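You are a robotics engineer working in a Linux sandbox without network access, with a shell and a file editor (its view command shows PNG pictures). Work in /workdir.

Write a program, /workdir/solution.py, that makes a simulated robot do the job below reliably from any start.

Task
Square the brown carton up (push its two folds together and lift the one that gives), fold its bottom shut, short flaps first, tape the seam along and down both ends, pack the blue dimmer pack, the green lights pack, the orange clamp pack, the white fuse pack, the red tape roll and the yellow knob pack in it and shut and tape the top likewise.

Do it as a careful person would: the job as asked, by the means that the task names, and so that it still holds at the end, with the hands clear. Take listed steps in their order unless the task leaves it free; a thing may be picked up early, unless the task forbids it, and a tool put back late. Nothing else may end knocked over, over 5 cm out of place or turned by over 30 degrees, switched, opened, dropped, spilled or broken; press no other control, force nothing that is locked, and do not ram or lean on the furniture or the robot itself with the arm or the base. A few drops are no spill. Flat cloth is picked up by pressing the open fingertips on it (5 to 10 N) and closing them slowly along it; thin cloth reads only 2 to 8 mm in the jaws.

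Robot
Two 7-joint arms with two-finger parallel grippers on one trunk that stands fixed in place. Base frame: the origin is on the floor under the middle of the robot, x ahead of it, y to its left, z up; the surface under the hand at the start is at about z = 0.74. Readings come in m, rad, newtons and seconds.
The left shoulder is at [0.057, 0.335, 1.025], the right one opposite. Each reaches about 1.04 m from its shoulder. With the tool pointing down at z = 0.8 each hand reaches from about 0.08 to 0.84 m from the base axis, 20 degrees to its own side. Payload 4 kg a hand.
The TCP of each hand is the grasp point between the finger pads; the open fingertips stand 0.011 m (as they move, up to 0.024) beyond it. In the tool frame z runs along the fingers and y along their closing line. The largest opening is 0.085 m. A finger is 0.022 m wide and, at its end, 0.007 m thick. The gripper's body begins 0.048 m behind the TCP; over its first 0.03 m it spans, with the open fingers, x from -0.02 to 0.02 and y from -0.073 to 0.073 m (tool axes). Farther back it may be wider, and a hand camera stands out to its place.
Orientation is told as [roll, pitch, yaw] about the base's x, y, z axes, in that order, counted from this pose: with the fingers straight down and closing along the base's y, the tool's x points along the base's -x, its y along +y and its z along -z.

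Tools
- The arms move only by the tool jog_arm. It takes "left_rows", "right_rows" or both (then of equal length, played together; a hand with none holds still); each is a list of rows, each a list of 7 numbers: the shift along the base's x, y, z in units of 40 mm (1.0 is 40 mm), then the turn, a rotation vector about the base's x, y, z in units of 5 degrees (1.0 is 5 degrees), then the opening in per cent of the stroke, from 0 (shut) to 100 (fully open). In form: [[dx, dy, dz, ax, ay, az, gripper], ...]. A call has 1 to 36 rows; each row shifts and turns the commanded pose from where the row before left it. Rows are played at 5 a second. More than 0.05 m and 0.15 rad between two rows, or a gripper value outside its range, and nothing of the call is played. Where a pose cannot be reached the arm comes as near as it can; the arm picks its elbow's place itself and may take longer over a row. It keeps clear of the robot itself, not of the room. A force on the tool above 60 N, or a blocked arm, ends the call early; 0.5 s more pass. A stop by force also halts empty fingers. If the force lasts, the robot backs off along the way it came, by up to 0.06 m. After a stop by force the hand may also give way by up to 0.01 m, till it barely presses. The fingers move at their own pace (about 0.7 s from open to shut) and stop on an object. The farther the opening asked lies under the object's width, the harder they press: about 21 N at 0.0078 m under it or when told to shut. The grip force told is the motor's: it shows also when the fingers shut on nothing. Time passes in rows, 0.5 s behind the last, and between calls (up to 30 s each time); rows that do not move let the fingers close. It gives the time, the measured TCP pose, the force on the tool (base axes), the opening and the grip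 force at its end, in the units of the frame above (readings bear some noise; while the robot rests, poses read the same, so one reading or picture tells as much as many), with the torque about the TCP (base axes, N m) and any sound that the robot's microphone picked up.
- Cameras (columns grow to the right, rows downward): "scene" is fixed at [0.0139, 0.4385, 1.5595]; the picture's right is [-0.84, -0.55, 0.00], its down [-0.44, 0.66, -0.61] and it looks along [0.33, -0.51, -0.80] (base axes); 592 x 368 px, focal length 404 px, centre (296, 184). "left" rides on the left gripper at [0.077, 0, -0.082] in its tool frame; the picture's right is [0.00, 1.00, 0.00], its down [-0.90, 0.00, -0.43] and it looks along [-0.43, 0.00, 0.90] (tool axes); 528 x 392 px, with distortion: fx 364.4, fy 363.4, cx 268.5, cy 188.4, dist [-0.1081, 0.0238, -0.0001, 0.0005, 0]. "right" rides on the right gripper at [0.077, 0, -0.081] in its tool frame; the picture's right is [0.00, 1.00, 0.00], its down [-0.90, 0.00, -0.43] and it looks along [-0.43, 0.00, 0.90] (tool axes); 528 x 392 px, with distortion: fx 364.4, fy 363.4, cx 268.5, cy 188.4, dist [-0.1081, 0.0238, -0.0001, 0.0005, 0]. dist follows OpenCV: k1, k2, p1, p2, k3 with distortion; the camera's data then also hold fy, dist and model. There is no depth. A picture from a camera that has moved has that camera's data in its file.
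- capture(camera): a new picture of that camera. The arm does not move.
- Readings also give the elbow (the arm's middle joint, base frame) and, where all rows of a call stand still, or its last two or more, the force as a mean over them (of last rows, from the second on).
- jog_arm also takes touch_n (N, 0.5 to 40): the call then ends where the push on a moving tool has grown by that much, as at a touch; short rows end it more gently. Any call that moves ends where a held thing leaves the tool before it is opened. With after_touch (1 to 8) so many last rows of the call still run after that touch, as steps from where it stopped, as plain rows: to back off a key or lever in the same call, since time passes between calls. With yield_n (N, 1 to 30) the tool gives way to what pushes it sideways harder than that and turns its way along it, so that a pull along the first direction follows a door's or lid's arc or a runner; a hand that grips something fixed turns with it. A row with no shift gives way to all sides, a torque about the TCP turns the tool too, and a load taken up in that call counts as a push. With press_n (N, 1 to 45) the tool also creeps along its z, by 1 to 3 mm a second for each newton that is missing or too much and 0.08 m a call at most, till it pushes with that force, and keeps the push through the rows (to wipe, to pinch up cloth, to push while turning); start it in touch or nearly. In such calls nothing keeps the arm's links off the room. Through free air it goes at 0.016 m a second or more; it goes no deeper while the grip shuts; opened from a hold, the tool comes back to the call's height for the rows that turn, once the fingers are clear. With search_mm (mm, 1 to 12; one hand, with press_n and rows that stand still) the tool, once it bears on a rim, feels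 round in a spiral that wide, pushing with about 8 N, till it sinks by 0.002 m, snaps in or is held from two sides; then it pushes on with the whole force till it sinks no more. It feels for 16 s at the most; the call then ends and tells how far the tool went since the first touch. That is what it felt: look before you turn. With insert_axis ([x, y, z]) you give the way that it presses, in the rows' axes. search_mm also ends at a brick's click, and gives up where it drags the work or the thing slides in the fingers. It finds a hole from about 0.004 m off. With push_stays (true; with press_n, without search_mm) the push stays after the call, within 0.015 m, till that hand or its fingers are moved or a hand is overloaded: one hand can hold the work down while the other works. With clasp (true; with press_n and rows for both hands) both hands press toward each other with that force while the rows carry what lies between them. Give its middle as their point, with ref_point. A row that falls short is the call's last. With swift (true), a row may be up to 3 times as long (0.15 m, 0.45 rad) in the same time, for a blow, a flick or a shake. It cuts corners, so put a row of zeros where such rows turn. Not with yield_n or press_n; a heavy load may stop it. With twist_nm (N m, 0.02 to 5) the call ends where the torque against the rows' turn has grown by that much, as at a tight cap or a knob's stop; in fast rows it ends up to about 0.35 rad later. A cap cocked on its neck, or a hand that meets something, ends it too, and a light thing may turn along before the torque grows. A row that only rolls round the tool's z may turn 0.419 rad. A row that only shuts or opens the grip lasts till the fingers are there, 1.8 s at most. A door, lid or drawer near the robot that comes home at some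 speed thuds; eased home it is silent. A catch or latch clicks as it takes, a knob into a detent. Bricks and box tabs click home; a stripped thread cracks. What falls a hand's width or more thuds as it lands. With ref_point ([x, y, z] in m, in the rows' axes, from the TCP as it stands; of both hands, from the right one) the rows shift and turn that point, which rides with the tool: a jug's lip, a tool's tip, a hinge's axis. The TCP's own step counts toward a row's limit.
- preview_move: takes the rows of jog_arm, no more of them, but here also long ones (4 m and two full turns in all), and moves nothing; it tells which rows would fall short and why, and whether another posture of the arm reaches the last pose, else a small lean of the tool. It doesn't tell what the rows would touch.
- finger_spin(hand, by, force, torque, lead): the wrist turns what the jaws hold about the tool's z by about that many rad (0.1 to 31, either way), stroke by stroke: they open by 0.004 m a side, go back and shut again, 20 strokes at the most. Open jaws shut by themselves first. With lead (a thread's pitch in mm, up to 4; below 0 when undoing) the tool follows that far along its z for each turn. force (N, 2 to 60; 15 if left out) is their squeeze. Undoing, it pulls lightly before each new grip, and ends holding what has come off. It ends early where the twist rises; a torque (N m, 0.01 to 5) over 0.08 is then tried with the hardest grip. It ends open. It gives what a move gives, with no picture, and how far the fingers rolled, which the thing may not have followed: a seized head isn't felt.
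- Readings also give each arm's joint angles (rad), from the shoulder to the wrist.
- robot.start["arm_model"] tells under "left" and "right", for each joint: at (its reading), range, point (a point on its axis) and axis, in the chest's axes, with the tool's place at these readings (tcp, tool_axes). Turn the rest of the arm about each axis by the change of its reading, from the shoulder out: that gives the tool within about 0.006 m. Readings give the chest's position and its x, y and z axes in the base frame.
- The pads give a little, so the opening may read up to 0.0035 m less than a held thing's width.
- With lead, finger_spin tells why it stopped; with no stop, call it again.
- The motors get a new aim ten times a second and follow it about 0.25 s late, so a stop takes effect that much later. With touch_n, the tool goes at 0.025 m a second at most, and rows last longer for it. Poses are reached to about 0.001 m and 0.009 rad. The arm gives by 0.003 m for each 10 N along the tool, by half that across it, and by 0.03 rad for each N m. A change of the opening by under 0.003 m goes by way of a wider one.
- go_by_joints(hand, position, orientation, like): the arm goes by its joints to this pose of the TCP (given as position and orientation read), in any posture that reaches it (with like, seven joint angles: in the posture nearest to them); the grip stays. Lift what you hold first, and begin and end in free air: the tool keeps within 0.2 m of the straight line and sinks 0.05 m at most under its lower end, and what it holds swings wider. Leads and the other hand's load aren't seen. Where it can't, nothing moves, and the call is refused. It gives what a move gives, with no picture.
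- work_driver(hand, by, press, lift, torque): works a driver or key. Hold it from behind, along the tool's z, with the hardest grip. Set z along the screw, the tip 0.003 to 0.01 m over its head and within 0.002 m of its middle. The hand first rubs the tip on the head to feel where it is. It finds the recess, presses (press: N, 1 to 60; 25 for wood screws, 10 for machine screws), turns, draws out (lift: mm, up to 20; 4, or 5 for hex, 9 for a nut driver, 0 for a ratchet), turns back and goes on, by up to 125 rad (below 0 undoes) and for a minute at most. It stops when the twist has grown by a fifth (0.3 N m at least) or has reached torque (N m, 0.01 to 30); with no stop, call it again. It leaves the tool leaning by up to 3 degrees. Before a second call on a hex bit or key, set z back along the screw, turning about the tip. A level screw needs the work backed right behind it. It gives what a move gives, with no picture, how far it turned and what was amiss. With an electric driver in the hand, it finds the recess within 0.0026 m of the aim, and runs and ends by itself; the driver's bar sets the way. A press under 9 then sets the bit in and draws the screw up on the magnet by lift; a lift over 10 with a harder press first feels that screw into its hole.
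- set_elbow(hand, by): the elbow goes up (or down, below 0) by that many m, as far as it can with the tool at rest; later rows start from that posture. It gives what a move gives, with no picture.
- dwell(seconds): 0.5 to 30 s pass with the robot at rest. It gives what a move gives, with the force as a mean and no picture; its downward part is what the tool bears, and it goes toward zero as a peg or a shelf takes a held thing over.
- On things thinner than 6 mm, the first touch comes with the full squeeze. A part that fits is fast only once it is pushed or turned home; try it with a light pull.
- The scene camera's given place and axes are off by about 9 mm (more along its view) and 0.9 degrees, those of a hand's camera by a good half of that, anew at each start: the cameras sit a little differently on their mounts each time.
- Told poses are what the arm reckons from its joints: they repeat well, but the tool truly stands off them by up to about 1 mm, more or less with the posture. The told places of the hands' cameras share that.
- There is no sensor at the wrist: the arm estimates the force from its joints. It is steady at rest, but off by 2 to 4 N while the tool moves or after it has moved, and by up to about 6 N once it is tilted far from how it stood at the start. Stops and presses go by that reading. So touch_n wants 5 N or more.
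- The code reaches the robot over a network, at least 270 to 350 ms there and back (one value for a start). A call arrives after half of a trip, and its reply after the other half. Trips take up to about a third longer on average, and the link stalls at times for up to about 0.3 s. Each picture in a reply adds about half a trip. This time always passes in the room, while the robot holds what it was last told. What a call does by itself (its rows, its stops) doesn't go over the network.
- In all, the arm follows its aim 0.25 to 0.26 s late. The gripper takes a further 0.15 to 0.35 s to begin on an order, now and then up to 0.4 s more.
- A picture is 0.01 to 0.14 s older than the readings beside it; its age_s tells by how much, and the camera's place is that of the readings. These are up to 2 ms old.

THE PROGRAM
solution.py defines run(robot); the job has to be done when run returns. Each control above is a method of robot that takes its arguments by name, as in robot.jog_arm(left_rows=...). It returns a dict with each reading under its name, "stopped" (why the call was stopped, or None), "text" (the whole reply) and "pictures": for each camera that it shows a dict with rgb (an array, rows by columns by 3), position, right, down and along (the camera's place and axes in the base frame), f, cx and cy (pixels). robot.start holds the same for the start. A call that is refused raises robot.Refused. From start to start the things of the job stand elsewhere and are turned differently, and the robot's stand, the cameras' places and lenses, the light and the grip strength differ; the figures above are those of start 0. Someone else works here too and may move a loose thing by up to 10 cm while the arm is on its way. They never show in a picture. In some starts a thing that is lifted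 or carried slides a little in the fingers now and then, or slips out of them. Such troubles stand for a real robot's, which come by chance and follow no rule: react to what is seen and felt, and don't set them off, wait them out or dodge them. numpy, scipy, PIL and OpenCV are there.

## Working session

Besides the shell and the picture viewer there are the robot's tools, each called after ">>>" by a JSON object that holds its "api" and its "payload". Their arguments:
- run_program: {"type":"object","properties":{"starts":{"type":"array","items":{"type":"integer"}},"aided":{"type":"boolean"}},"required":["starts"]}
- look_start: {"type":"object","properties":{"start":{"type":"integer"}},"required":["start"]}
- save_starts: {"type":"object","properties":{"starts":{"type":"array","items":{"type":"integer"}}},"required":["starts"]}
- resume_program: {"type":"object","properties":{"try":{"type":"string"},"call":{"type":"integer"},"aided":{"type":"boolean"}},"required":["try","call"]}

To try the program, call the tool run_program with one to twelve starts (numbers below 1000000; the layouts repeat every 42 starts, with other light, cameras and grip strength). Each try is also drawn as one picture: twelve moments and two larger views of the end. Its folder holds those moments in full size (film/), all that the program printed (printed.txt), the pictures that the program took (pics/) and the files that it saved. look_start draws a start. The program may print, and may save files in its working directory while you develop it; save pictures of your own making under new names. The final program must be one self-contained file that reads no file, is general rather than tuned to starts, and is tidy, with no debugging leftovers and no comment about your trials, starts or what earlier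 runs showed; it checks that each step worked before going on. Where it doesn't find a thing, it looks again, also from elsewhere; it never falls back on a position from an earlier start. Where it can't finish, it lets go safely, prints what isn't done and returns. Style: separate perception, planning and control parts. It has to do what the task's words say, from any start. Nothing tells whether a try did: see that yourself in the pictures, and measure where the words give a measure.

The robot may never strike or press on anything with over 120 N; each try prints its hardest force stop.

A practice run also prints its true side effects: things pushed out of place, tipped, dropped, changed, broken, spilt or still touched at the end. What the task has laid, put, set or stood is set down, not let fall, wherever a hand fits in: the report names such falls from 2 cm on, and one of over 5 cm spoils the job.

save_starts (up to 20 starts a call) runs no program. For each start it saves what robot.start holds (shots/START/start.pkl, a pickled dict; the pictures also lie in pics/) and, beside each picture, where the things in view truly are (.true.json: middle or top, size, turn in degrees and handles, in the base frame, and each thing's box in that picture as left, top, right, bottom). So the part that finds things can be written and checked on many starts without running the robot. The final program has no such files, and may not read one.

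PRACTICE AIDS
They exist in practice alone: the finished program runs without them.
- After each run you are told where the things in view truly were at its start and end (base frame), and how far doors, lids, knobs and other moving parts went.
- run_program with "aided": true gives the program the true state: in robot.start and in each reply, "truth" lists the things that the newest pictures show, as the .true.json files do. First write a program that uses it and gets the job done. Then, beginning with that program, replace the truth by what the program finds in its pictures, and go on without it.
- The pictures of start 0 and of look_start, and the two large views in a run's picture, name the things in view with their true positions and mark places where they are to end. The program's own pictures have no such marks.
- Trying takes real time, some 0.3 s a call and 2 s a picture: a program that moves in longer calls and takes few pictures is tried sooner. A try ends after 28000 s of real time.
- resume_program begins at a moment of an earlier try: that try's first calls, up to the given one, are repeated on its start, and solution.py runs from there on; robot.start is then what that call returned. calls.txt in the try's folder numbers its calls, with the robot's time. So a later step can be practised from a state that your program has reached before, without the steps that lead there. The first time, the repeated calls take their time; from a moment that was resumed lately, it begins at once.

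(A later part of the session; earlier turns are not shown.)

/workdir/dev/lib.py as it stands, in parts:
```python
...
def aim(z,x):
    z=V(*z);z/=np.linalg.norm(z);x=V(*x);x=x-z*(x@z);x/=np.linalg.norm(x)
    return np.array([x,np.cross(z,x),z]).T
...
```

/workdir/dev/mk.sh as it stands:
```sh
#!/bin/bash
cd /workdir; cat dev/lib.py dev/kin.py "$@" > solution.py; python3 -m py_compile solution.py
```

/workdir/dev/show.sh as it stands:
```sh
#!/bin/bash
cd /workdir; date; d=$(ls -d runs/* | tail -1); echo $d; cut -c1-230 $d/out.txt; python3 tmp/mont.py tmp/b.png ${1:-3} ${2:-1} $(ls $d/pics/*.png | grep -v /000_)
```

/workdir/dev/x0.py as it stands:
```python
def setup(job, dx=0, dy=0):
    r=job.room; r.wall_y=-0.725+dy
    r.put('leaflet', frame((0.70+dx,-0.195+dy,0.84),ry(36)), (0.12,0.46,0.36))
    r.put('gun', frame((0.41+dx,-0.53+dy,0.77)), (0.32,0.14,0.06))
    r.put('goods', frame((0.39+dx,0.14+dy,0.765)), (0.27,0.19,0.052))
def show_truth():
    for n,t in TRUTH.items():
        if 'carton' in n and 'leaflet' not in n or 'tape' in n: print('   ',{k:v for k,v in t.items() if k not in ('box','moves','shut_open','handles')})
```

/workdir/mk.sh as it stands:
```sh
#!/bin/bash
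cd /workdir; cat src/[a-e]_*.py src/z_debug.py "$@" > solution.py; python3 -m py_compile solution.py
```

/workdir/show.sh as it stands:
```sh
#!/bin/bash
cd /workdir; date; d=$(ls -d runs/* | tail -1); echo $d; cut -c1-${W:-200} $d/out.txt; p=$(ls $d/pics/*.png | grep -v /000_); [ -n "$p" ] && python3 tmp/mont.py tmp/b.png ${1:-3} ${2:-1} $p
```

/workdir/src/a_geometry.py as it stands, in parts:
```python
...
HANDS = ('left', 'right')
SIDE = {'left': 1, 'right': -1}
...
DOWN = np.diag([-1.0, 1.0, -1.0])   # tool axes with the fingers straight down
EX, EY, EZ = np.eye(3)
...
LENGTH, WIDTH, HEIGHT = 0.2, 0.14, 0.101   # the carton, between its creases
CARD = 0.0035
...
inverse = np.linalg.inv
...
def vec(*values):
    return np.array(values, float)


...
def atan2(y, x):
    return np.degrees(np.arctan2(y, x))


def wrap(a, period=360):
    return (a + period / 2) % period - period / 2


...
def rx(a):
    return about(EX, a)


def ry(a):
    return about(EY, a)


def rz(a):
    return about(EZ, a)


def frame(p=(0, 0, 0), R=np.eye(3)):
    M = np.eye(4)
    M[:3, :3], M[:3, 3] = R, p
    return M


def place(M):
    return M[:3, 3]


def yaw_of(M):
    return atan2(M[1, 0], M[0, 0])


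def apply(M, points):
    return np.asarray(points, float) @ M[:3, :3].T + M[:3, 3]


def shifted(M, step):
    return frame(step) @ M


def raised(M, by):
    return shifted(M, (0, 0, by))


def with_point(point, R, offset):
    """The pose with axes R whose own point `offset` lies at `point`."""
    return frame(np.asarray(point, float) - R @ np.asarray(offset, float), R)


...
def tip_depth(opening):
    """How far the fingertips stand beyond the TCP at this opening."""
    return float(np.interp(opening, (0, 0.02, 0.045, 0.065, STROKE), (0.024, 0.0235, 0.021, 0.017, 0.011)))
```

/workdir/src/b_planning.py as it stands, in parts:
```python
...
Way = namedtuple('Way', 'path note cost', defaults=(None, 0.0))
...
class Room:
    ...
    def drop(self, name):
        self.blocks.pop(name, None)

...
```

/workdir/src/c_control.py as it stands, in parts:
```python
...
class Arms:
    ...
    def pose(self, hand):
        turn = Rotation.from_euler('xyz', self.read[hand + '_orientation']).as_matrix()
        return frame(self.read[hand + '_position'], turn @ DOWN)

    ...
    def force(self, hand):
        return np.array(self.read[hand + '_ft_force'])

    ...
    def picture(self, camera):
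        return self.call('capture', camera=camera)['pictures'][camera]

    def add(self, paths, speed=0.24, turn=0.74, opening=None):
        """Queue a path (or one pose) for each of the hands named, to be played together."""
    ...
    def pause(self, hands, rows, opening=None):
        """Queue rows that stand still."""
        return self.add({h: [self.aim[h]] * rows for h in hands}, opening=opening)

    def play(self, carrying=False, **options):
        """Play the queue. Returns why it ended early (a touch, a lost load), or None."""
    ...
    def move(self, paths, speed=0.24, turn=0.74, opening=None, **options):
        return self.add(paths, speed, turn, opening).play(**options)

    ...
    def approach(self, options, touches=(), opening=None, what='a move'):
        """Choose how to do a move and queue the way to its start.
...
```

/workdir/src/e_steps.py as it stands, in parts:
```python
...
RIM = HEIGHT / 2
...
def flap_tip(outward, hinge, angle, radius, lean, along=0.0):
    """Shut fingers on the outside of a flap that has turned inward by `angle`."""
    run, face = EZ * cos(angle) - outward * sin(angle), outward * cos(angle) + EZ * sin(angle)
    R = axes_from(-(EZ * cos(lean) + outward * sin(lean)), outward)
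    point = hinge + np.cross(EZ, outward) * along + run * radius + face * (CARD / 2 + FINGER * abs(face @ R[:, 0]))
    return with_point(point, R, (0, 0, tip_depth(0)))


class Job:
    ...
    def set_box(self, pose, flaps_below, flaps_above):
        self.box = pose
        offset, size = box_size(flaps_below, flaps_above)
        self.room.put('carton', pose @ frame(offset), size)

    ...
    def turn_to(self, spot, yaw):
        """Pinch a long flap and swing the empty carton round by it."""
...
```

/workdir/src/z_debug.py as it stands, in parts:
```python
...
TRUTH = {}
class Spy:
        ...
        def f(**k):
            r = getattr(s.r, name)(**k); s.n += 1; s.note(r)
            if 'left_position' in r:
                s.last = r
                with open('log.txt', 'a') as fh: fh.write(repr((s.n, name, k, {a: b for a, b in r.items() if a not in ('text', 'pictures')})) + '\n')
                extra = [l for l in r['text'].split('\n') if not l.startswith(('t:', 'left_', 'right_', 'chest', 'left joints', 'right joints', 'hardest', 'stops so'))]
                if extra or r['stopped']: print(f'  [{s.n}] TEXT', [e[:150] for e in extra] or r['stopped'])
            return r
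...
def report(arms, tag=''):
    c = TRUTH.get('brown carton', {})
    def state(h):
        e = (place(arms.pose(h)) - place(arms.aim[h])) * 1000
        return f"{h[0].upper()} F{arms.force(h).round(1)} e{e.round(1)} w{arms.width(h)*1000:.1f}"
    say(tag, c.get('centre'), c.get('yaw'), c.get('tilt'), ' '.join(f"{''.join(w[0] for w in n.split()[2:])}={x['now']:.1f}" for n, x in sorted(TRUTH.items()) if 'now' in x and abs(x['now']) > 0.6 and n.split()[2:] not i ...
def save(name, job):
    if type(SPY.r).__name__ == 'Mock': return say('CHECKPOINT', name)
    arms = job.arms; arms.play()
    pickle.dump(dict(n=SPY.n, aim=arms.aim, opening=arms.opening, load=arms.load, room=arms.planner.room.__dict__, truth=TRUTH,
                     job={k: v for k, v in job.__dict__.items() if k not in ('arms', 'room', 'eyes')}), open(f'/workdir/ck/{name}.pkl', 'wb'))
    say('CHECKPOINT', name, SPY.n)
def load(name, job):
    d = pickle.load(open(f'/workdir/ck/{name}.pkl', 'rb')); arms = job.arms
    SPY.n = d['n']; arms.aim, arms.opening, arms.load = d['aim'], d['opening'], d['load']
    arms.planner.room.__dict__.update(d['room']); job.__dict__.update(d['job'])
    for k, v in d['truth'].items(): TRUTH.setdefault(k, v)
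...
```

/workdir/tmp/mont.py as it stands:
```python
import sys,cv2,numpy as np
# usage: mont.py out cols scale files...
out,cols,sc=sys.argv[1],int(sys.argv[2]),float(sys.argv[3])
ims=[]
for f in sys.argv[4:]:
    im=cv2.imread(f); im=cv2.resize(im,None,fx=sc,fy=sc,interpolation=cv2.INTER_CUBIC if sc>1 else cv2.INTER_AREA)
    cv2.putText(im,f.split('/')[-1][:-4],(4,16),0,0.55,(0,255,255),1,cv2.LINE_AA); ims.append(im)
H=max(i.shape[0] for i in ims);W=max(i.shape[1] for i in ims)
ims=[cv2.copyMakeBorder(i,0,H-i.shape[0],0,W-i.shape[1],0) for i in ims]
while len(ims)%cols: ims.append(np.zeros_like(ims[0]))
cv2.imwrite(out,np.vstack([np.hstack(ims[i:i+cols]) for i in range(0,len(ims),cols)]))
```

View /workdir/tmp/b.png

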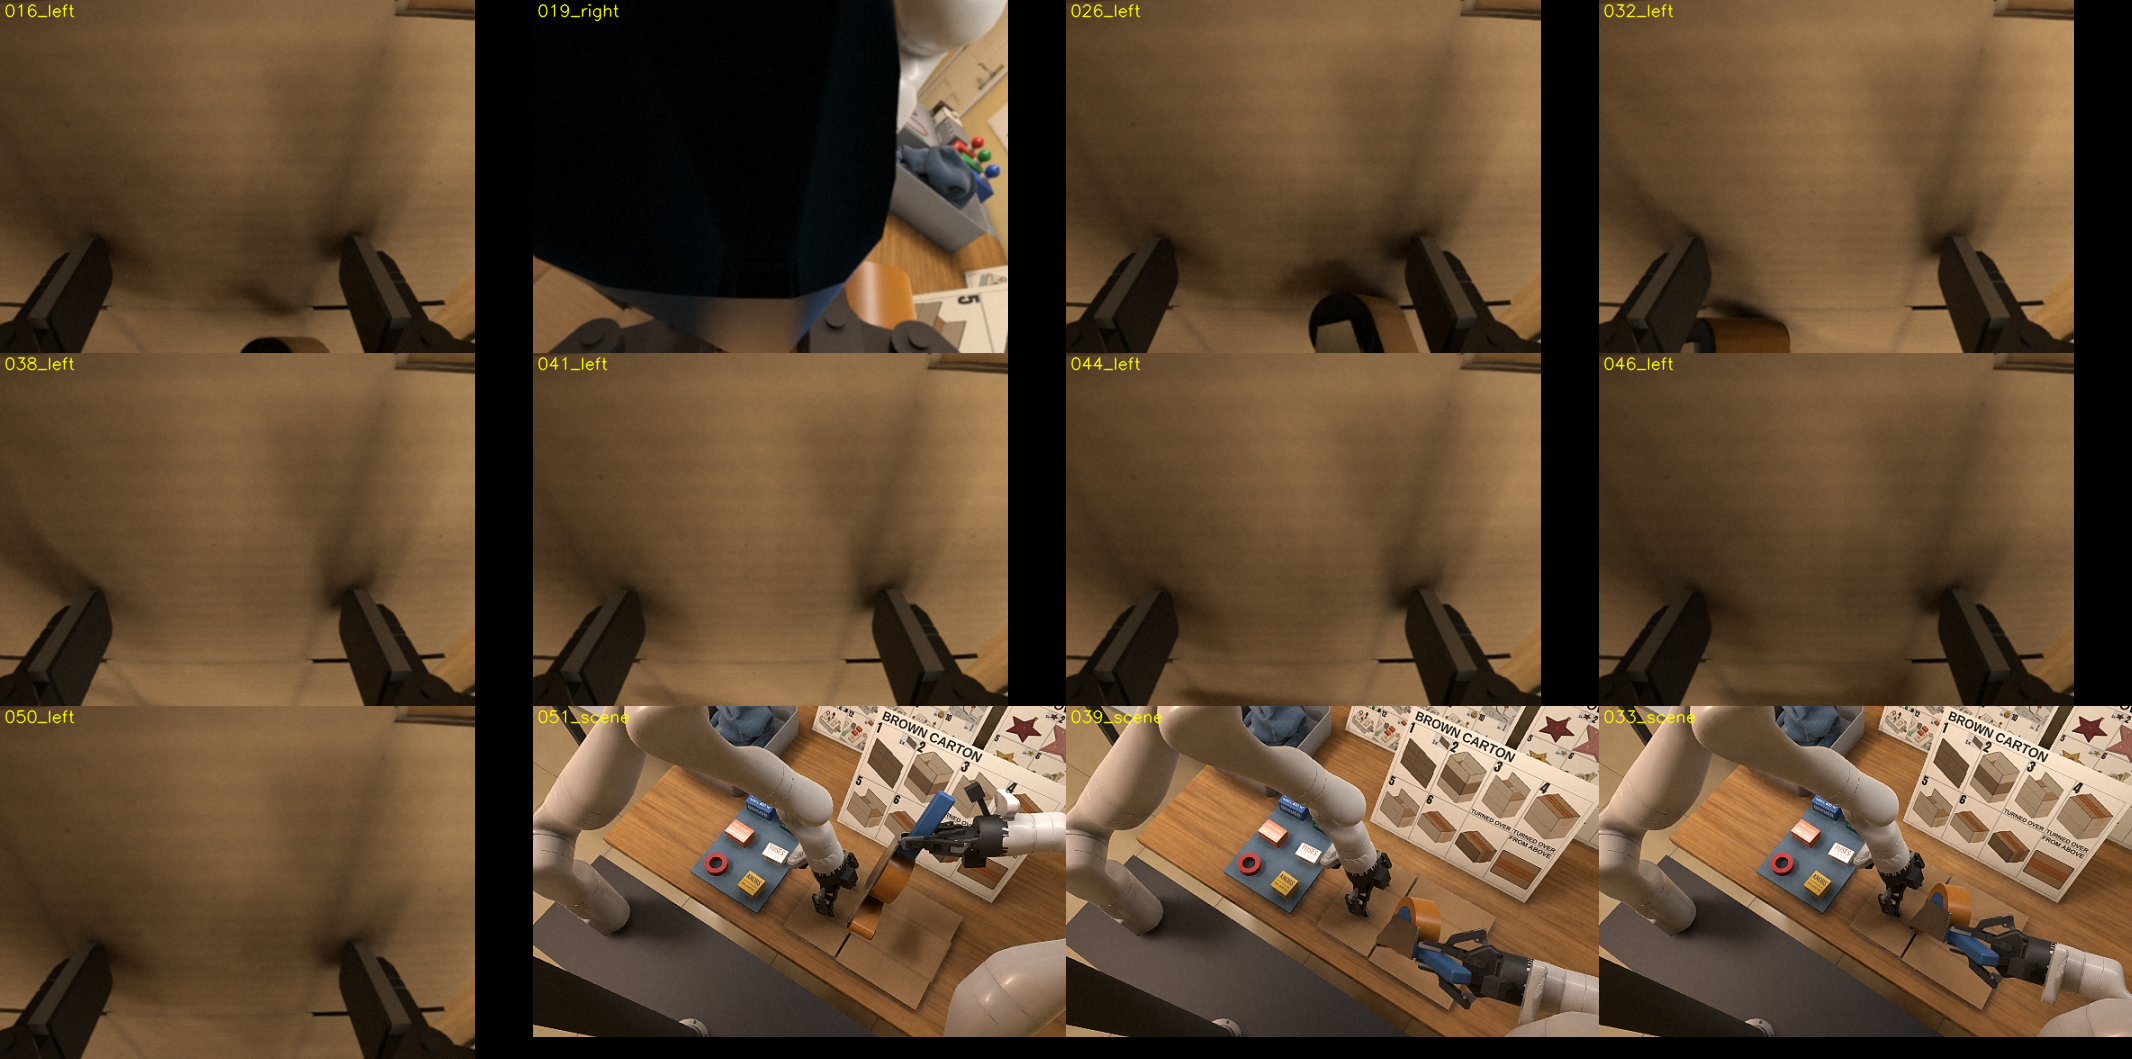

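```bash
cd /workdir && for r in 005_start19 006_start19 007_start19 008_start19 009_start19; do echo $r $(ls runs/$r/pics | grep png | tr '\n' ' '); done; python3 tmp/mont.py tmp/b.png 5 0.6 $(ls runs/00[56]_start19/pics/*right.png | grep -v 000_)
```

```text
005_start19 000_left.png 000_right.png 000_scene.png 002_right.png 004_right.png 007_right.png 010_right.png 012_right.png 014_right.png 017_right.png 021_right.png
006_start19 000_left.png 000_right.png 000_scene.png 002_right.png 005_right.png 008_right.png 011_right.png 013_right.png 016_right.png 017_scene.png 019_left.png 020_scene.png
007_start19 000_left.png 000_right.png 000_scene.png 002_scene.png 004_right.png 005_left.png 006_scene.png 011_scene.png 016_scene.png 020_scene.png 022_scene.png 027_scene.png
008_start19 000_left.png 000_right.png 000_scene.png 011_right.png 012_left.png 013_scene.png 017_scene.png 021_scene.png 025_scene.png 027_scene.png 032_scene.png
009_start19 000_left.png 000_right.png 000_scene.png 009_right.png 010_left.png 011_scene.png 015_scene.png 021_scene.png
```

View /workdir/tmp/b.png

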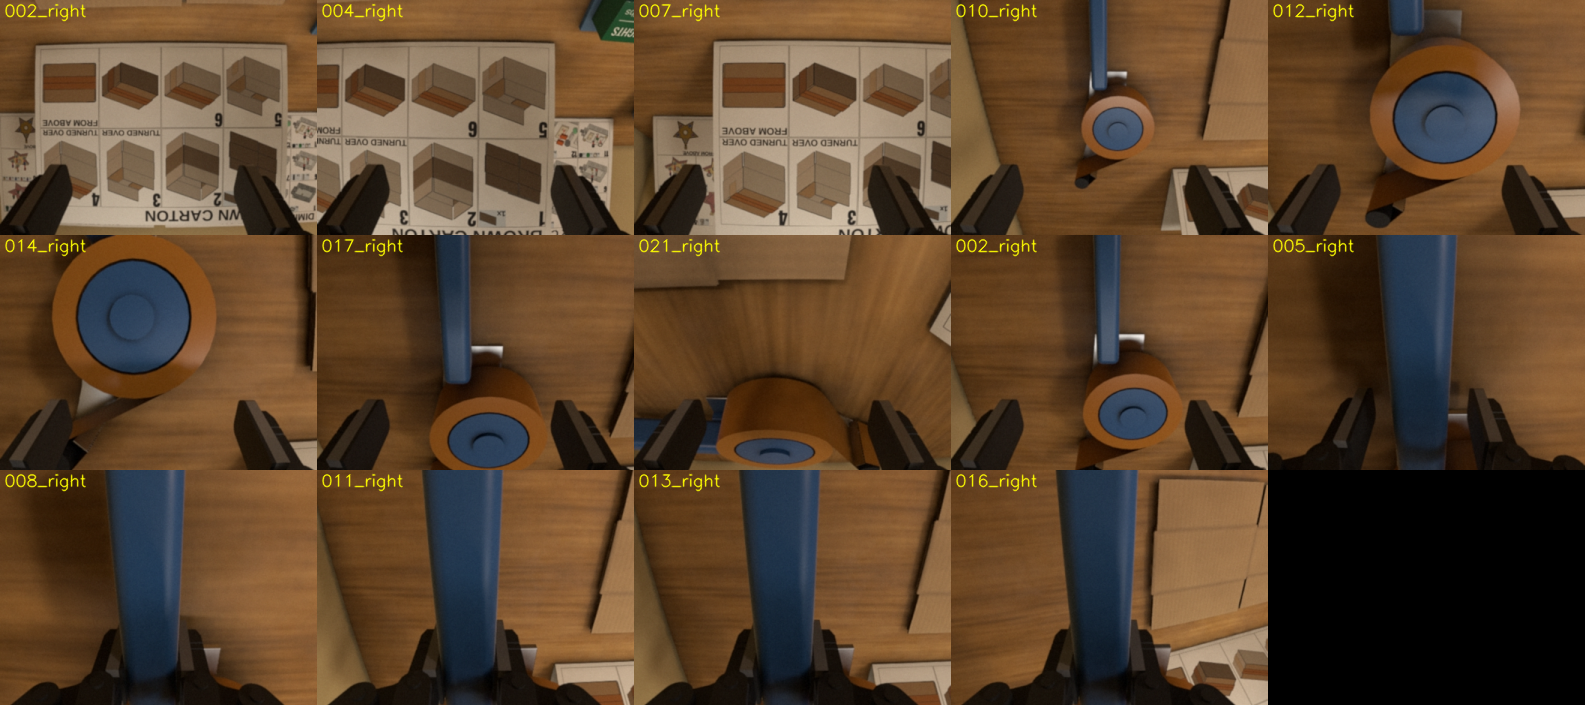

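```bash
cd /workdir && python3 - <<'E'
import cv2,numpy as np
def crop(f,x0,y0,x1,y1,s):
    im=cv2.imread(f)[y0:y1,x0:x1]; im=np.clip((im/255.)**0.6*255,0,255).astype('u1')
    return cv2.resize(im,(600,600),interpolation=cv2.INTER_CUBIC)
P='runs/005_start19/pics/'
a=crop(P+'012_right.png',130,190,330,390,3); b=crop(P+'014_right.png',60,192,260,392,3); c=crop(P+'021_right.png',300,210,482,392,3)
d=crop(P+'002_right.png',50,70,290,310,3); e=crop(P+'010_right.png',170,100,400,330,3); f=crop(P+'002_right.png',250,70,490,310,3)
cv2.imwrite('tmp/b.png',np.vstack([np.hstack([a,b,c]),np.hstack([d,f,e])]))
E
```

```text
(no output)
```

View /workdir/tmp/b.png

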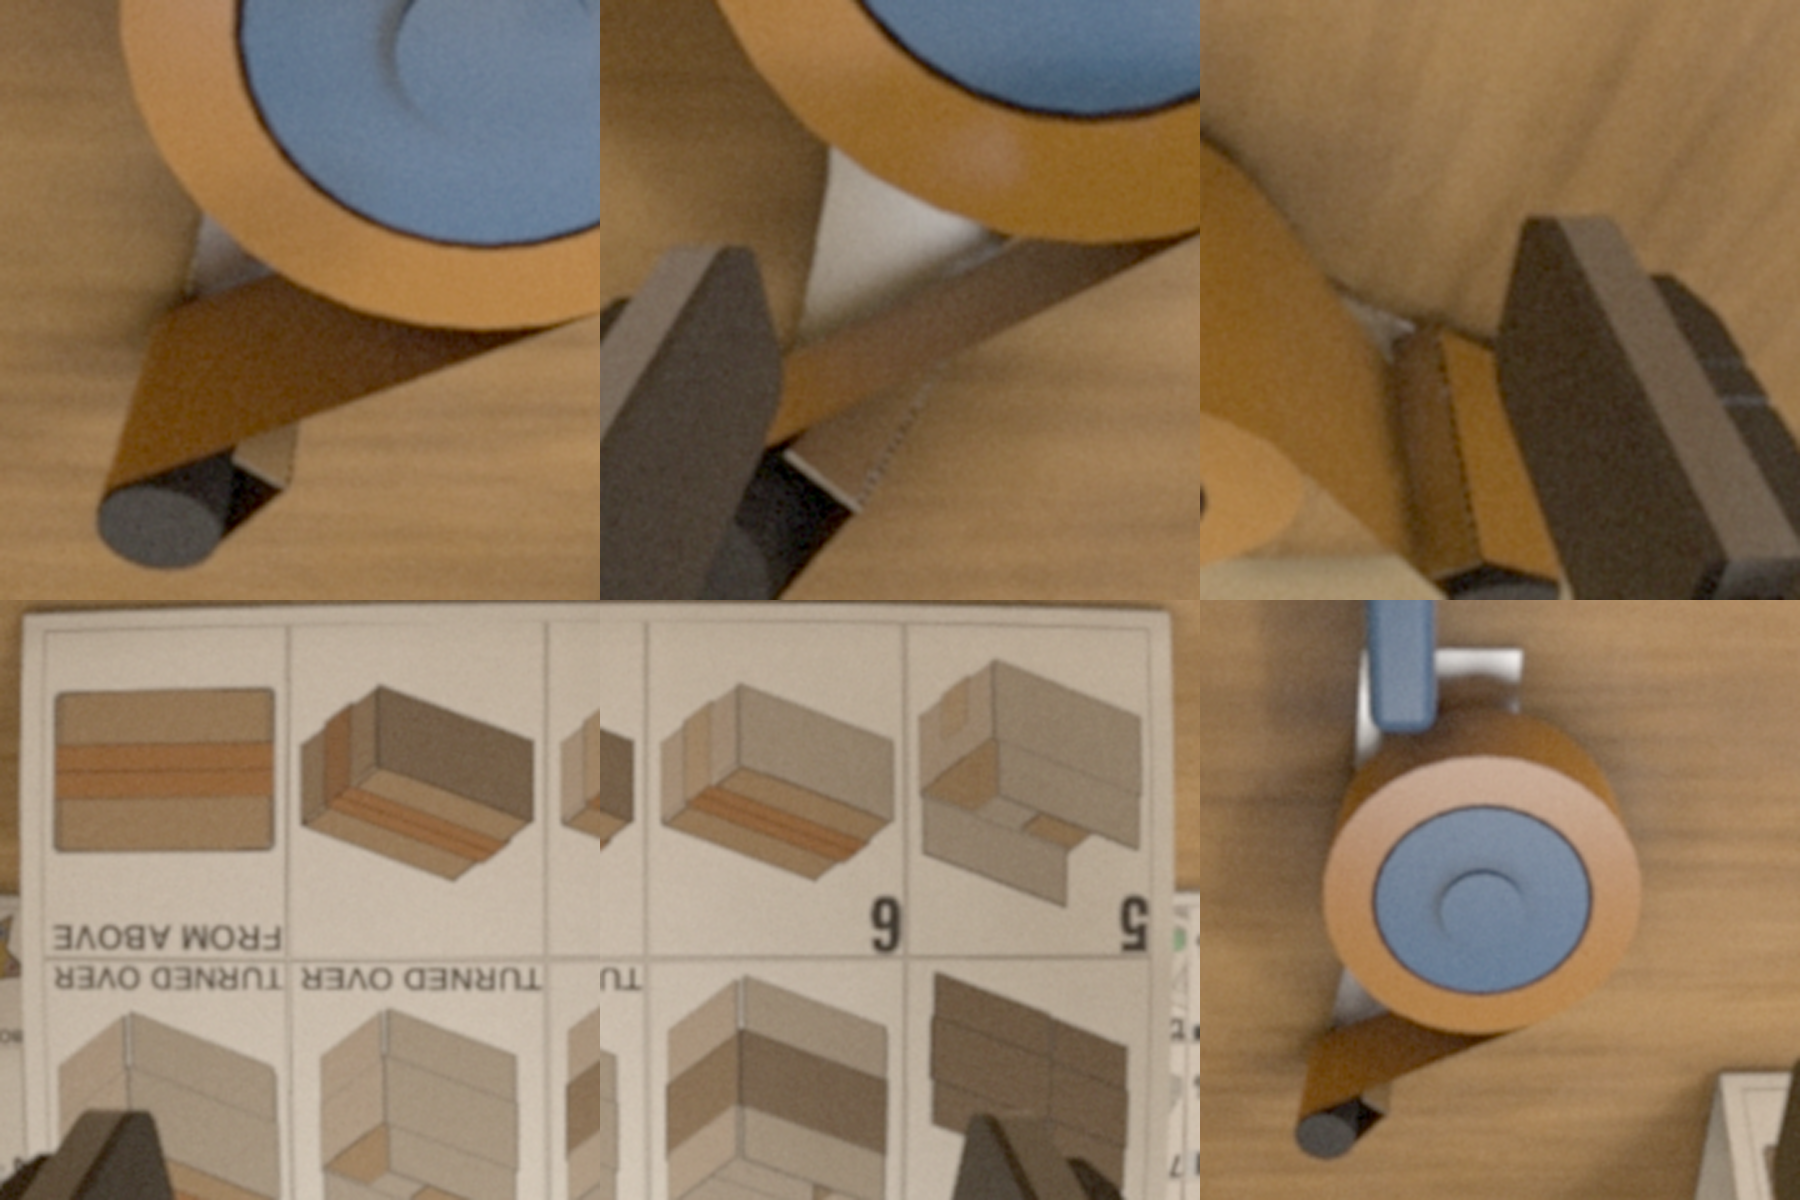

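```bash
cd /workdir && cat >> dev/x0.py <<'E'
both=lambda f:{h:f(h) for h in HANDS}
def true_box(job):
    a,b=vec(*TRUTH['brown carton']['centre']),TRUTH['brown carton inside']
    yaw=yaw_of(job.box)+wrap(TRUTH['brown carton']['yaw']-yaw_of(job.box),180)
    return frame((*b['top'][:2],a[2]),rz(yaw))
GUN_BALLS=np.array([(0,0,0,0.028),(-0.05,0.025,0,0.035),(-0.105,0.058,0,0.06),(-0.16,0.035,0,0.03),(-0.24,0.0335,0,0.02),(-0.28,0.0335,0,0.02)])
def gun_load(GT): return np.column_stack([apply(inverse(GT),GUN_BALLS[:,:3]),GUN_BALLS[:,3]])
def gun_in_hand(arms,GT):
    G=arms.pose('right')@inverse(GT); g=TRUTH['blue tape gun']
    c=apply(inverse(G),g['centre']); h=apply(inverse(G),g['handles'][0])
    a=atan2(h[2]-c[2],c[0]-h[0]); m=(c+h)/2
    D=frame([m[0],0,m[2]],ry(a))@frame([0.1885,0,0]); out=inverse(D)@GT
    print('   in hand: turned %.1f'%a,'tcp',place(out).round(4),'tau %.1f'%np.degrees(np.arcsin(out[0,2])),'y',c[1].round(4),h[1].round(4))
    return out
E
cat > dev/x4.py <<'E'
def main(robot):
    job=Job(robot); arms=job.arms; load('stood',job)
    half,height=LENGTH/2+CARD/2,RIM-CARD
    def tip(h,a,lean=15,r=0.05):
        o=EX*SIDE[h]; return job.box@flap_tip(o,o*half+EZ*height,a,r,lean)
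    arms.approach(both(lambda h:[Way([raised(shifted(tip(h,0),job.box[:3,0]*SIDE[h]*0.025),0.02)]+[tip(h,a) for a in (0,45,90,135)])]),('carton',),both(lambda h:0))
    arms.add(both(lambda h:[tip(h,a,15 if a<120 else 8) for a in np.linspace(0,155,11)]),speed=0.07).pause(HANDS,20).play(); report(arms,'over')
    arms.move(both(lambda h:[tip(h,a,12) for a in np.linspace(155,60,5)]+[raised(tip(h,60,12),0.08)]),speed=0.12); arms.picture('scene'); report(arms,'short')
    job.turn_to((0.39,-0.2),28); arms.picture('scene'); job.set_box(true_box(job),1,1); print(job.box)
    half,height=WIDTH/2+CARD/2,RIM
    def tip(h,a,lean=25,r=0.042):
        o=EY*SIDE[h]; return job.box@flap_tip(o,o*half+EZ*height,a,r,lean)
    arms.approach(both(lambda h:[Way([raised(shifted(tip(h,0),job.box[:3,1]*SIDE[h]*0.025),0.02)]+[tip(h,a) for a in (0,45,90)])]),('carton',),both(lambda h:0))
    for aa in ((0,15,30),(45,60),(75,90),(95,),(100,)):
        arms.move(both(lambda h:[tip(h,a) for a in aa]),speed=0.06); report(arms,f'long {aa}')
    arms.pause(HANDS,20).play(); arms.picture('scene')
    arms.move(both(lambda h:[tip(h,75),tip(h,45),shifted(raised(tip(h,45),0.06),job.box[:3,1]*SIDE[h]*0.08)]),speed=0.12); arms.picture('scene'); report(arms,'long')
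    job.set_box(true_box(job),1,0.6)
    save('long',job)
    G0=frame([0.5515,-0.5755,0.769]); GT=frame([-0.198,0.0335,0],ry(-12)@rz(180)@DOWN); pick=G0@GT
    arms.approach({'right':[Way([raised(pick,0.12),pick,raised(pick,0.25)])]},('gun','table'),{'right':0.05})
    arms.move({'right':pick},speed=0.1); arms.picture('right'); arms.pause(['right'],1,{'right':0}).play()
    arms.move({'right':raised(pick,0.25)},speed=0.12,carrying=True); arms.picture('right')
    job.GT=gun_in_hand(arms,GT); arms.load['right']=gun_load(job.GT); job.room.drop('gun')
    top=RIM+CARD/2
    def hold(x,z,pitch,roll,flip): return job.box@with_point((x,0,top+z),ry(-pitch)@rx(-roll)@rz(flip)@DOWN,(0,0,tip_depth(0.07)))
    w=arms.approach({'left':[Way([hold(-0.04,0.07,p,0,f),hold(-0.04,-0.003,p,0,f)]) for p in (15,) for f in (0,)]},('carton',),{'left':0.07})['left']
    arms.move({'left':w.path[1]},speed=0.05); arms.picture('scene'); report(arms,'held')
    save('gun',job)
E
./mk.sh dev/x0.py dev/x4.py
```

```text
(no output)
```

>>> {"api": "resume_program", "payload": {"try": "024_start19", "call": 25, "aided": true}}

```text
start 19: the program ran to its end; ended at 141 s after 34 calls; force stops 0; side effects: carton back bottom is still touched; carton front bottom is still touched; ct gun is still touched; picture: runs/026_start19/film.png
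truly, at the start (base frame, m): brown carton middle [0.37, -0.125, 0.742], turned -90.0 degrees; blue dimmer pack middle [0.49, 0.192, 0.771], turned -88.0 degrees; brown carton inside top [0.325, -0.125, 0.813], turned -90.0 degrees; green lights pack middle [0.49, 0.086, 0.771], turned -92.0 degrees; orange clamp pack middle [0.39, 0.192, 0.766], turned -93.0 degrees; white fuse pack middle [0.39, 0.086, 0.762], turned -86.0 degrees; red tape roll middle [0.292, 0.192, 0.76], turned -90.0 degrees; yellow knob pack middle [0.292, 0.086, 0.765], turned -94.0 degrees; carton leaflet middle [0.66, -0.195, 0.873], turned -90.0 degrees; brown carton back top flap middle [0.456, -0.265, 0.751], turned to 0.0 degrees (shut 90.0, open 0.0); brown carton back wall middle [0.37, -0.265, 0.751], turned to 178.0 degrees (shut 90.0, open 0.0); brown carton front top flap middle [0.456, -0.125, 0.742], turned to 0.0 degrees (shut 90.0, open 0.0); brown carton left top flap middle [0.452, -0.095, 0.748], turned to 0.0 degrees (shut 90.0, open 0.0); brown carton left wall middle [0.37, -0.095, 0.748], turned to 2.0 degrees (shut 90.0, open 0.0); goods board middle [0.39, 0.14, 0.745], turned -90.0 degrees; brown carton back bottom flap middle [0.284, -0.265, 0.751], turned to 0.0 degrees (shut 90.0, open 0.0)
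truly, at the end (base frame, m): brown carton middle [0.36, -0.136, 0.861], turned -152.0 degrees; blue dimmer pack middle [0.49, 0.192, 0.771], turned -88.0 degrees; green lights pack middle [0.49, 0.086, 0.771], turned -92.0 degrees; orange clamp pack middle [0.39, 0.192, 0.766], turned -93.0 degrees; white fuse pack middle [0.39, 0.086, 0.762], turned -86.0 degrees; red tape roll middle [0.292, 0.192, 0.76], turned -90.0 degrees; yellow knob pack middle [0.292, 0.086, 0.765], turned -94.0 degrees; brown carton right bottom flap middle [0.334, -0.234, 0.907], turned to 92.1 degrees (shut 90.0, open 0.0); brown carton back bottom flap middle [0.406, -0.234, 0.914], turned to 86.3 degrees (shut 90.0, open 0.0); brown carton front bottom flap middle [0.377, -0.167, 0.914], turned to 87.1 degrees (shut 90.0, open 0.0); blue tape gun middle [0.409, -0.525, 1.018], turned 0.0 degrees; brown carton right wall middle [0.302, -0.249, 0.861], turned to 87.2 degrees (shut 90.0, open 0.0); brown carton back wall middle [0.423, -0.266, 0.861], turned to 92.8 degrees (shut 90.0, open 0.0); brown carton left bottom flap middle [0.449, -0.168, 0.908], turned to 90.7 degrees (shut 90.0, open 0.0); brown carton left wall middle [0.481, -0.153, 0.861], turned to 87.2 degrees (shut 90.0, open 0.0); brown carton right top flap middle [0.302, -0.249, 0.779], turned to -0.0 degrees (shut 90.0, open 0.0)
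truly, parts that move: brown carton back top flap turns from 90 (shut) to 0 (open) degrees: 0 at the start, -1.3 to 0.9 on the way, 0.9 at the end; brown carton back wall turns from 90 (shut) to 0 (open) degrees: 178 at the start, 92.6 to 178 on the way, 92.8 at the end; brown carton front top flap turns from 90 (shut) to 0 (open) degrees: 0 at the start, 0 to 1 on the way, 1 at the end; brown carton left top flap turns from 90 (shut) to 0 (open) degrees: 0 at the start, 0 to 0 on the way, -0 at the end; brown carton left wall turns from 90 (shut) to 0 (open) degrees: 2 at the start, 2 to 87.4 on the way, 87.2 at the end; brown carton back bottom flap turns from 90 (shut) to 0 (open) degrees: 0 at the start, -1.9 to 90.4 on the way, 86.3 at the end; brown carton left bottom flap turns from 90 (shut) to 0 (open) degrees: -0 at the start, -0 to 153.5 on the way, 90.7 at the end; brown carton right bottom flap turns from 90 (shut) to 0 (open) degrees: -0 at the start, -0 to 156 on the way, 92.1 at the end
```

```bash
cd /workdir && W=260 ./show.sh 4 0.8
```

```text
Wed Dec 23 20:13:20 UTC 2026
runs/026_start19
[25 62s]   plan 0.0s cost 1.9 [('l', '0.2', 0, 1, None), ('r', '1.7', 0, 1, None)]
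[27 74s] over [0.319, -0.199, 0.861] -95.0 90 bbf=-1.0 fbf=-0.8 lbf=153.5 lw=87.3 rbf=156.0 L F[ 2.5 -2.6  2.3] e[-0.8  0.1  0.3] w0.0 R F[ 0.2  5.1 -0.9] e[-0.2  0.4  0.1] w0.0
[29 76s] short [0.319, -0.199, 0.861] -96.0 90 bbf=-1.0 fbf=-0.8 lbf=90.8 lw=87.2 rbf=92.2 L F[ 2.6 -0.7 -1.8] e[-0.8  1.   0.5] w0.0 R F[-2.2 -0.4 -1.4] e[-0.3 -0.5  0.1] w0.0
[29 76s]   plan 1.5s cost 1.3 [('r', '1.1', 1, 1, None)]
[29 76s]   plan 0.5s cost 1.3 [('l', '1.1', 11, 1, None)]
[31 82s] pinched [0.319, -0.201, 0.861] -95.0 90 fbf=-0.8 lbf=90.8 lw=87.4 rbf=92.2 L F[ 0.3 -3.  -0.9] e[-0.6  0.6  0.1] w0.0 R F[-1.5  0.  -0.6] e[ 0.  -0.   0.3] w3.6
[33 84s] lifted [0.321, -0.201, 0.886] -95.0 88 bbf=-1.9 fbf=-0.8 lbf=90.8 lw=87.2 rbf=92.2 L F[ 0.  -1.8 -1.2] e[-0.6  0.6  0.1] w0.0 R F[-1.2  1.3 -3.6] e[-0.3 -0.5  0.1] w3.6
[34 87s] turned [0.36, -0.137, 0.886] -152.0 88 bbf=-1.9 fbf=-0.8 lbf=90.8 lw=87.2 rbf=92.2 L F[ 0.8  0.2 -3.2] e[-0.7  0.6  0.1] w0.0 R F[ 0.3  0.8 -3.4] e[-0.7  0.1  0.4] w3.6
[35 89s] down [0.359, -0.135, 0.862] -152.0 90 fbf=-0.8 lbf=90.7 lw=87.2 rbf=92.2 L F[ 0.7 -0.7 -2. ] e[-0.6  0.6  0.1] w0.0 R F[-0.2  1.3 -0.2] e[-0.2 -0.1  0.4] w3.6
[36 91s] free [0.36, -0.135, 0.861] -152.0 90 fbf=-0.8 lbf=90.7 lw=87.2 rbf=92.2 L F[ 1.1 -1.5 -1.4] e[-0.6  0.6  0.1] w0.0 R F[-0.2 -0.2 -2.4] e[-0.6 -0.1  0.8] w40.1
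[[ 0.8829 -0.4695  0.      0.394 ]
 [ 0.4695  0.8829  0.     -0.198 ]
 [ 0.      0.      1.      0.861 ]
 [ 0.      0.      0.      1.    ]]
[37 91s]   plan 0.2s cost 1.3 [('l', '1.1', 0, 1, [1.6, 0.2, 0.8, 1.6, -0.3, 1.0, -2.8]), ('r', '0.2', 0, 4, None)]
[41 104s] long (0, 15, 30) [0.36, -0.135, 0.861] -151.0 89 bbf=24.4 fbf=27.9 lbf=90.7 lw=87.2 rbf=92.2 L F[-2.7  5.7 -2.1] e[-2.   3.1 -1.3] w0.0 R F[ 2.  -8.5  0.5] e[ 2.4 -4.7  0.1] w0.0
[42 105s] long (45, 60) [0.36, -0.136, 0.861] -152.0 90 bbf=57.2 fbf=57.0 ftf=1.0 lbf=90.7 lw=87.2 rbf=92.2 L F[-1.8  3.5  2. ] e[-1.2  1.4  1.5] w0.0 R F[-0.2 -5.4  2.6] e[ 1.  -3.1  2.1] w0.0
[43 106s] long (75, 90) [0.361, -0.137, 0.861] -152.0 90 bbf=83.4 btf=0.9 fbf=81.4 ftf=1.0 lbf=90.7 lw=87.2 rbf=92.2 L F[-2.9  1.5  5.5] e[-0.4  0.6  4.3] w0.0 R F[ 1.4 -2.8  8. ] e[ 1.3 -3.   3.6] w0.0
[44 107s] long (95,) [0.361, -0.137, 0.861] -152.0 90 bbf=89.2 btf=0.9 fbf=86.0 ftf=1.0 lbf=90.7 lw=87.2 rbf=92.2 L F[-2.3  0.9  6.6] e[-0.3  0.4  4.8] w0.0 R F[-0.9 -4.   7.1] e[ 1.2 -2.3  3.5] w0.0
[45 108s] long (100,) [0.361, -0.137, 0.861] -152.0 90 bbf=90.4 btf=0.9 fbf=90.3 lbf=90.7 lw=87.2 rbf=92.2 L F[-1.   1.   6.9] e[ 0.1 -0.4  5.4] w0.0 R F[ 0.1 -3.  11.1] e[ 1.  -2.3  5.5] w0.0
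[49 116s] long [0.361, -0.136, 0.861] -152.0 90 bbf=52.3 btf=0.9 fbf=52.1 ftf=1.0 lbf=90.7 lw=87.2 rbf=92.1 L F[ 1.9 -0.4 -0.8] e[-0.4  0.2 -0.1] w0.0 R F[-2.7  0.3 -0.6] e[-0.7 -1.  -0.1] w0.0
[49 116s] CHECKPOINT long 49
[49 116s]   plan 0.0s cost 0.3 [('r', '0.3', 0, 1, None)]
   in hand: turned 0.1 tcp [-0.199   0.0335  0.0002] tau 12.1 y 0.0512 0.0333
[54 126s]   plan 0.1s cost 1.4 [('l', '1.4', 0, 0, [0.9, 1.0, -0.9, 0.7, -2.2, -1.8, -2.0])]
[59 140s] held [0.36, -0.136, 0.861] -152.0 90 bbf=86.3 btf=0.9 fbf=87.1 ftf=1.0 lbf=90.7 lw=87.2 rbf=92.1 L F[ 0.7 -1.6 11. ] e[ 0.5 -0.4  7.6] w72.0 R F[-1.2  0.4 -6.1] e[-1.4 -0.5 -0.2] w22.1
[59 140s] CHECKPOINT gun 59
```

View /workdir/tmp/b.png

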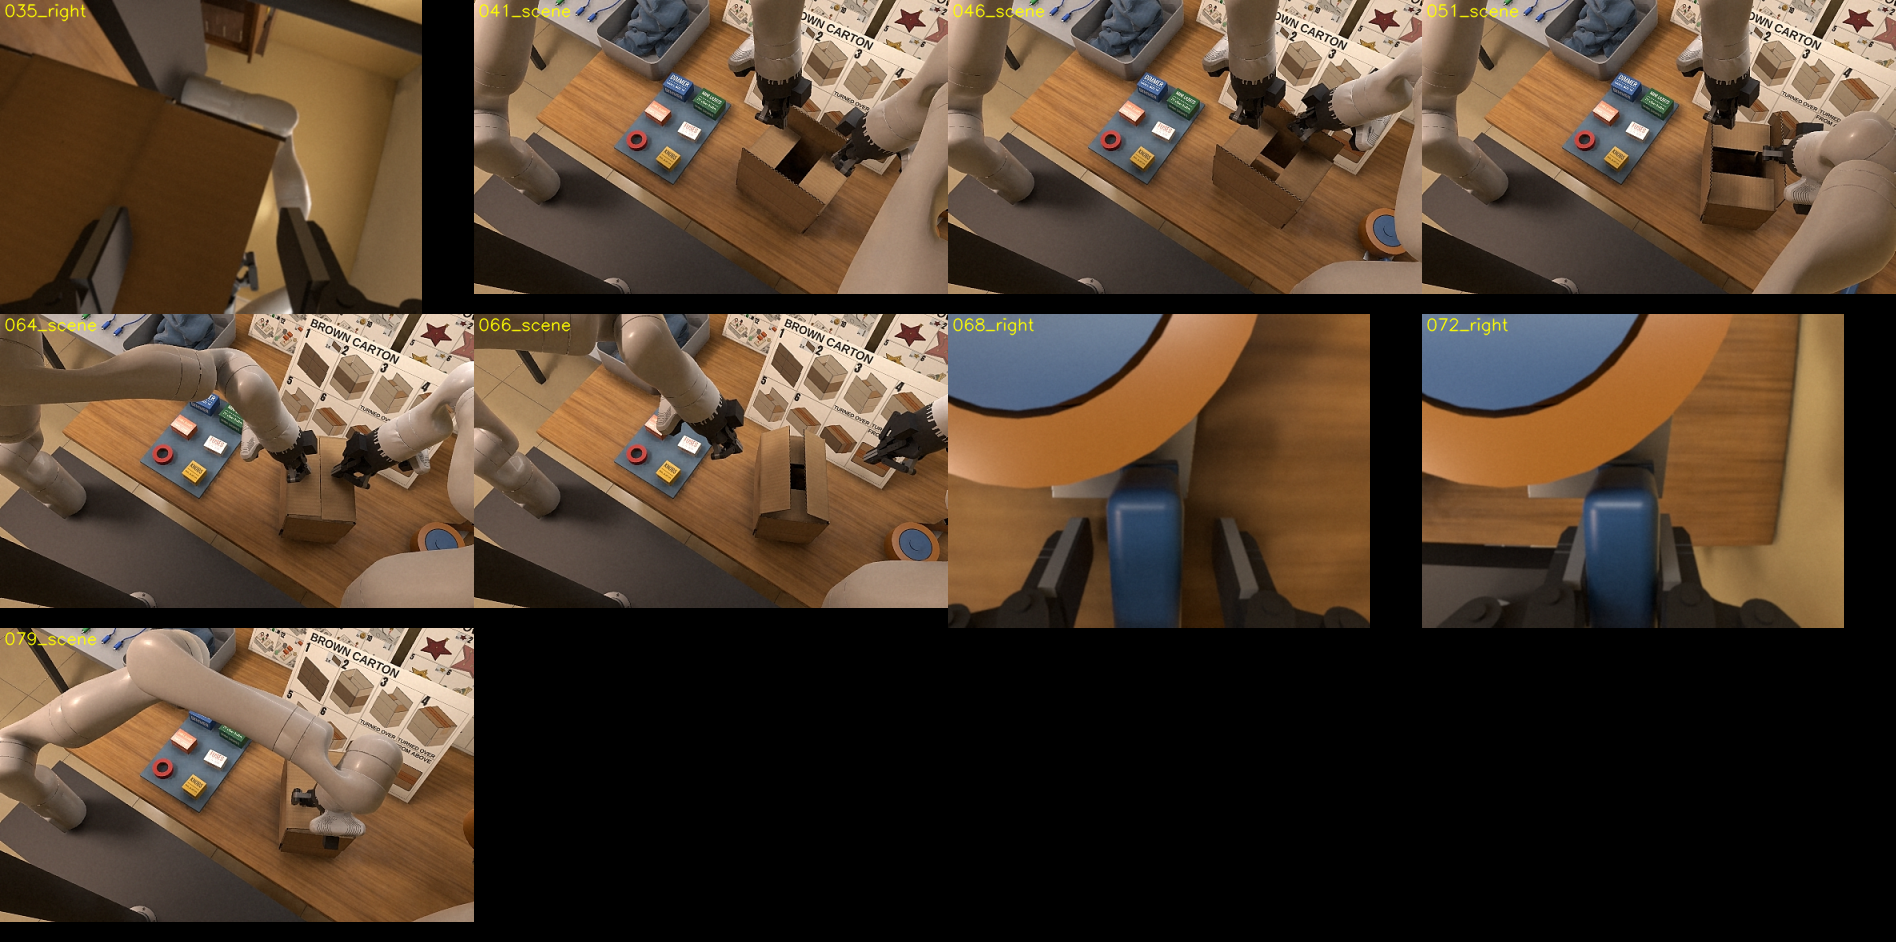

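```bash
cd /workdir && tail -2 runs/026_start19/calls.txt; cat > dev/x5.py <<'E'
def main(robot):
    job=Job(robot); arms=job.arms; load('gun',job); GT=job.GT
    B=job.box; job.set_box(B,1,0)
    top=RIM+CARD/2; end=LENGTH/2+CARD; r=0.012
    def W(x,z,phi): return B@frame((x,0,z),ry(phi)@rx(90))@GT
    seen=set(TRUTH)
    def rep(t,pic=False):
        if pic: arms.picture('scene')
        G=inverse(B)@arms.pose('right')@inverse(GT); R=B[:3,:3].T
        report(arms,t)
        print('        roller',((place(G)-vec(0,0,top))*1000).round(1),'F',(R@arms.force('right')).round(1),'M',(R@arms.read['right_wrist_torque']).round(2),'FL',(R@arms.force('left')).round(1))
        for n in set(TRUTH)-seen: print('   NEW',TRUTH[n]); seen.add(n)
    arms.move({'left':raised(arms.aim['left'],-0.004)},speed=0.03); rep('held')
    path=[W(end+r+0.02,top+0.06,86),W(end+r+0.015,top-0.055,86),W(end+r,top-0.055,86),W(end+r,top+r,86),W(0.02,top+r,86)]
    arms.approach({'right':[Way(path)]},('carton',))
    arms.move({'right':path[1]},speed=0.1); rep('off',1)
    for d in (0.003,-0.002,-0.006,-0.010):
        arms.move({'right':W(end+r+d,top-0.055,86)},speed=0.03); rep(f'press {d}')
    d=-0.008
    for z in (-0.045,-0.03,-0.01):
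        arms.move({'right':W(end+r+d,top+z,86)},speed=0.03); rep(f'z {z}')
    rep('',1)
    arms.move({'right':[W(end+r+d,top-0.002,86),W(end+0.003,top+0.006,86),W(end-0.006,top+r-0.004,86)]},speed=0.03); rep('corner',1)
    for x in (0.08,0.05,0.025):
        arms.move({'right':W(x,top+r-0.005,86)},speed=0.04); rep(f'x {x}')
    rep('',1)
    save('half',job)
    arms.move({'left':[raised(arms.aim['left'],0.03),shifted(arms.aim['left'],(-0.05,0.2,0.08))]},speed=0.1); rep('left off',1)
    arms.move({'right':W(0.025,top+r+0.01,86)},speed=0.02); rep('lift',1)
    arms.move({'right':W(0.0,top+r+0.03,86)},speed=0.02); rep('lift',1)
E
./mk.sh dev/x0.py dev/x5.py
```

```text
58 140.0 s jog_arm
59 140.3 s capture
```

>>> {"api": "resume_program", "payload": {"try": "026_start19", "call": 59, "aided": true}}

```text
start 19: the program ran to its end; ended at 181 s after 26 calls; force stops 0; side effects: ct gun is still touched; picture: runs/027_start19/film.png
truly, at the start (base frame, m): brown carton middle [0.37, -0.125, 0.742], turned -90.0 degrees; blue dimmer pack middle [0.49, 0.192, 0.771], turned -88.0 degrees; brown carton inside top [0.325, -0.125, 0.813], turned -90.0 degrees; green lights pack middle [0.49, 0.086, 0.771], turned -92.0 degrees; orange clamp pack middle [0.39, 0.192, 0.766], turned -93.0 degrees; white fuse pack middle [0.39, 0.086, 0.762], turned -86.0 degrees; red tape roll middle [0.292, 0.192, 0.76], turned -90.0 degrees; yellow knob pack middle [0.292, 0.086, 0.765], turned -94.0 degrees; carton leaflet middle [0.66, -0.195, 0.873], turned -90.0 degrees; brown carton back top flap middle [0.456, -0.265, 0.751], turned to 0.0 degrees (shut 90.0, open 0.0); brown carton back wall middle [0.37, -0.265, 0.751], turned to 178.0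 degrees (shut 90.0, open 0.0); brown carton front top flap middle [0.456, -0.125, 0.742], turned to 0.0 degrees (shut 90.0, open 0.0); brown carton left top flap middle [0.452, -0.095, 0.748], turned to 0.0 degrees (shut 90.0, open 0.0); brown carton left wall middle [0.37, -0.095, 0.748], turned to 2.0 degrees (shut 90.0, open 0.0); goods board middle [0.39, 0.14, 0.745], turned -90.0 degrees; brown carton back bottom flap middle [0.284, -0.265, 0.751], turned to 0.0 degrees (shut 90.0, open 0.0)
truly, at the end (base frame, m): brown carton middle [0.361, -0.137, 0.861], turned -152.0 degrees; brown carton inside top [0.395, -0.2, 0.906], turned -152.0 degrees; green lights pack middle [0.49, 0.086, 0.771], turned -92.0 degrees; orange clamp pack middle [0.39, 0.192, 0.766], turned -93.0 degrees; red tape roll middle [0.292, 0.192, 0.76], turned -90.0 degrees; yellow knob pack middle [0.292, 0.086, 0.765], turned -94.0 degrees; blue tape gun middle [0.43, -0.178, 1.105], turned 34.0 degrees; brown carton front bottom flap middle [0.378, -0.168, 0.912], turned to 90.4 degrees (shut 90.0, open 0.0); brown carton left bottom flap middle [0.45, -0.169, 0.908], turned to 90.8 degrees (shut 90.0, open 0.0); brown carton right bottom flap middle [0.334, -0.234, 0.907], turned to 92.1 degrees (shut 90.0, open 0.0); brown carton back bottom flap middle [0.406, -0.235, 0.912], turned to 90.4 degrees (shut 90.0, open 0.0); brown carton front top flap middle [0.361, -0.137, 0.775], turned to 0.3 degrees (shut 90.0, open 0.0); brown carton left wall middle [0.482, -0.153, 0.861], turned to 87.3 degrees (shut 90.0, open 0.0); brown carton right wall middle [0.302, -0.25, 0.861], turned to 87.3 degrees (shut 90.0, open 0.0); brown carton back wall middle [0.423, -0.266, 0.861], turned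 to 92.7 degrees (shut 90.0, open 0.0); goods board middle [0.39, 0.14, 0.745], turned -90.0 degrees
truly, parts that move: brown carton back top flap turns from 90 (shut) to 0 (open) degrees: 0 at the start, -1.3 to 0.9 on the way, 0.1 at the end; brown carton back wall turns from 90 (shut) to 0 (open) degrees: 178 at the start, 92.6 to 178 on the way, 92.7 at the end; brown carton front top flap turns from 90 (shut) to 0 (open) degrees: 0 at the start, 0 to 1 on the way, 0.3 at the end; brown carton left top flap turns from 90 (shut) to 0 (open) degrees: 0 at the start, 0 to 0 on the way, -0 at the end; brown carton left wall turns from 90 (shut) to 0 (open) degrees: 2 at the start, 2 to 87.4 on the way, 87.3 at the end; brown carton back bottom flap turns from 90 (shut) to 0 (open) degrees: 0 at the start, -1.9 to 90.4 on the way, 90.4 at the end; brown carton left bottom flap turns from 90 (shut) to 0 (open) degrees: -0 at the start, -0 to 153.5 on the way, 90.8 at the end; brown carton right bottom flap turns from 90 (shut) to 0 (open) degrees: -0 at the start, -0 to 156 on the way, 92.1 at the end
```

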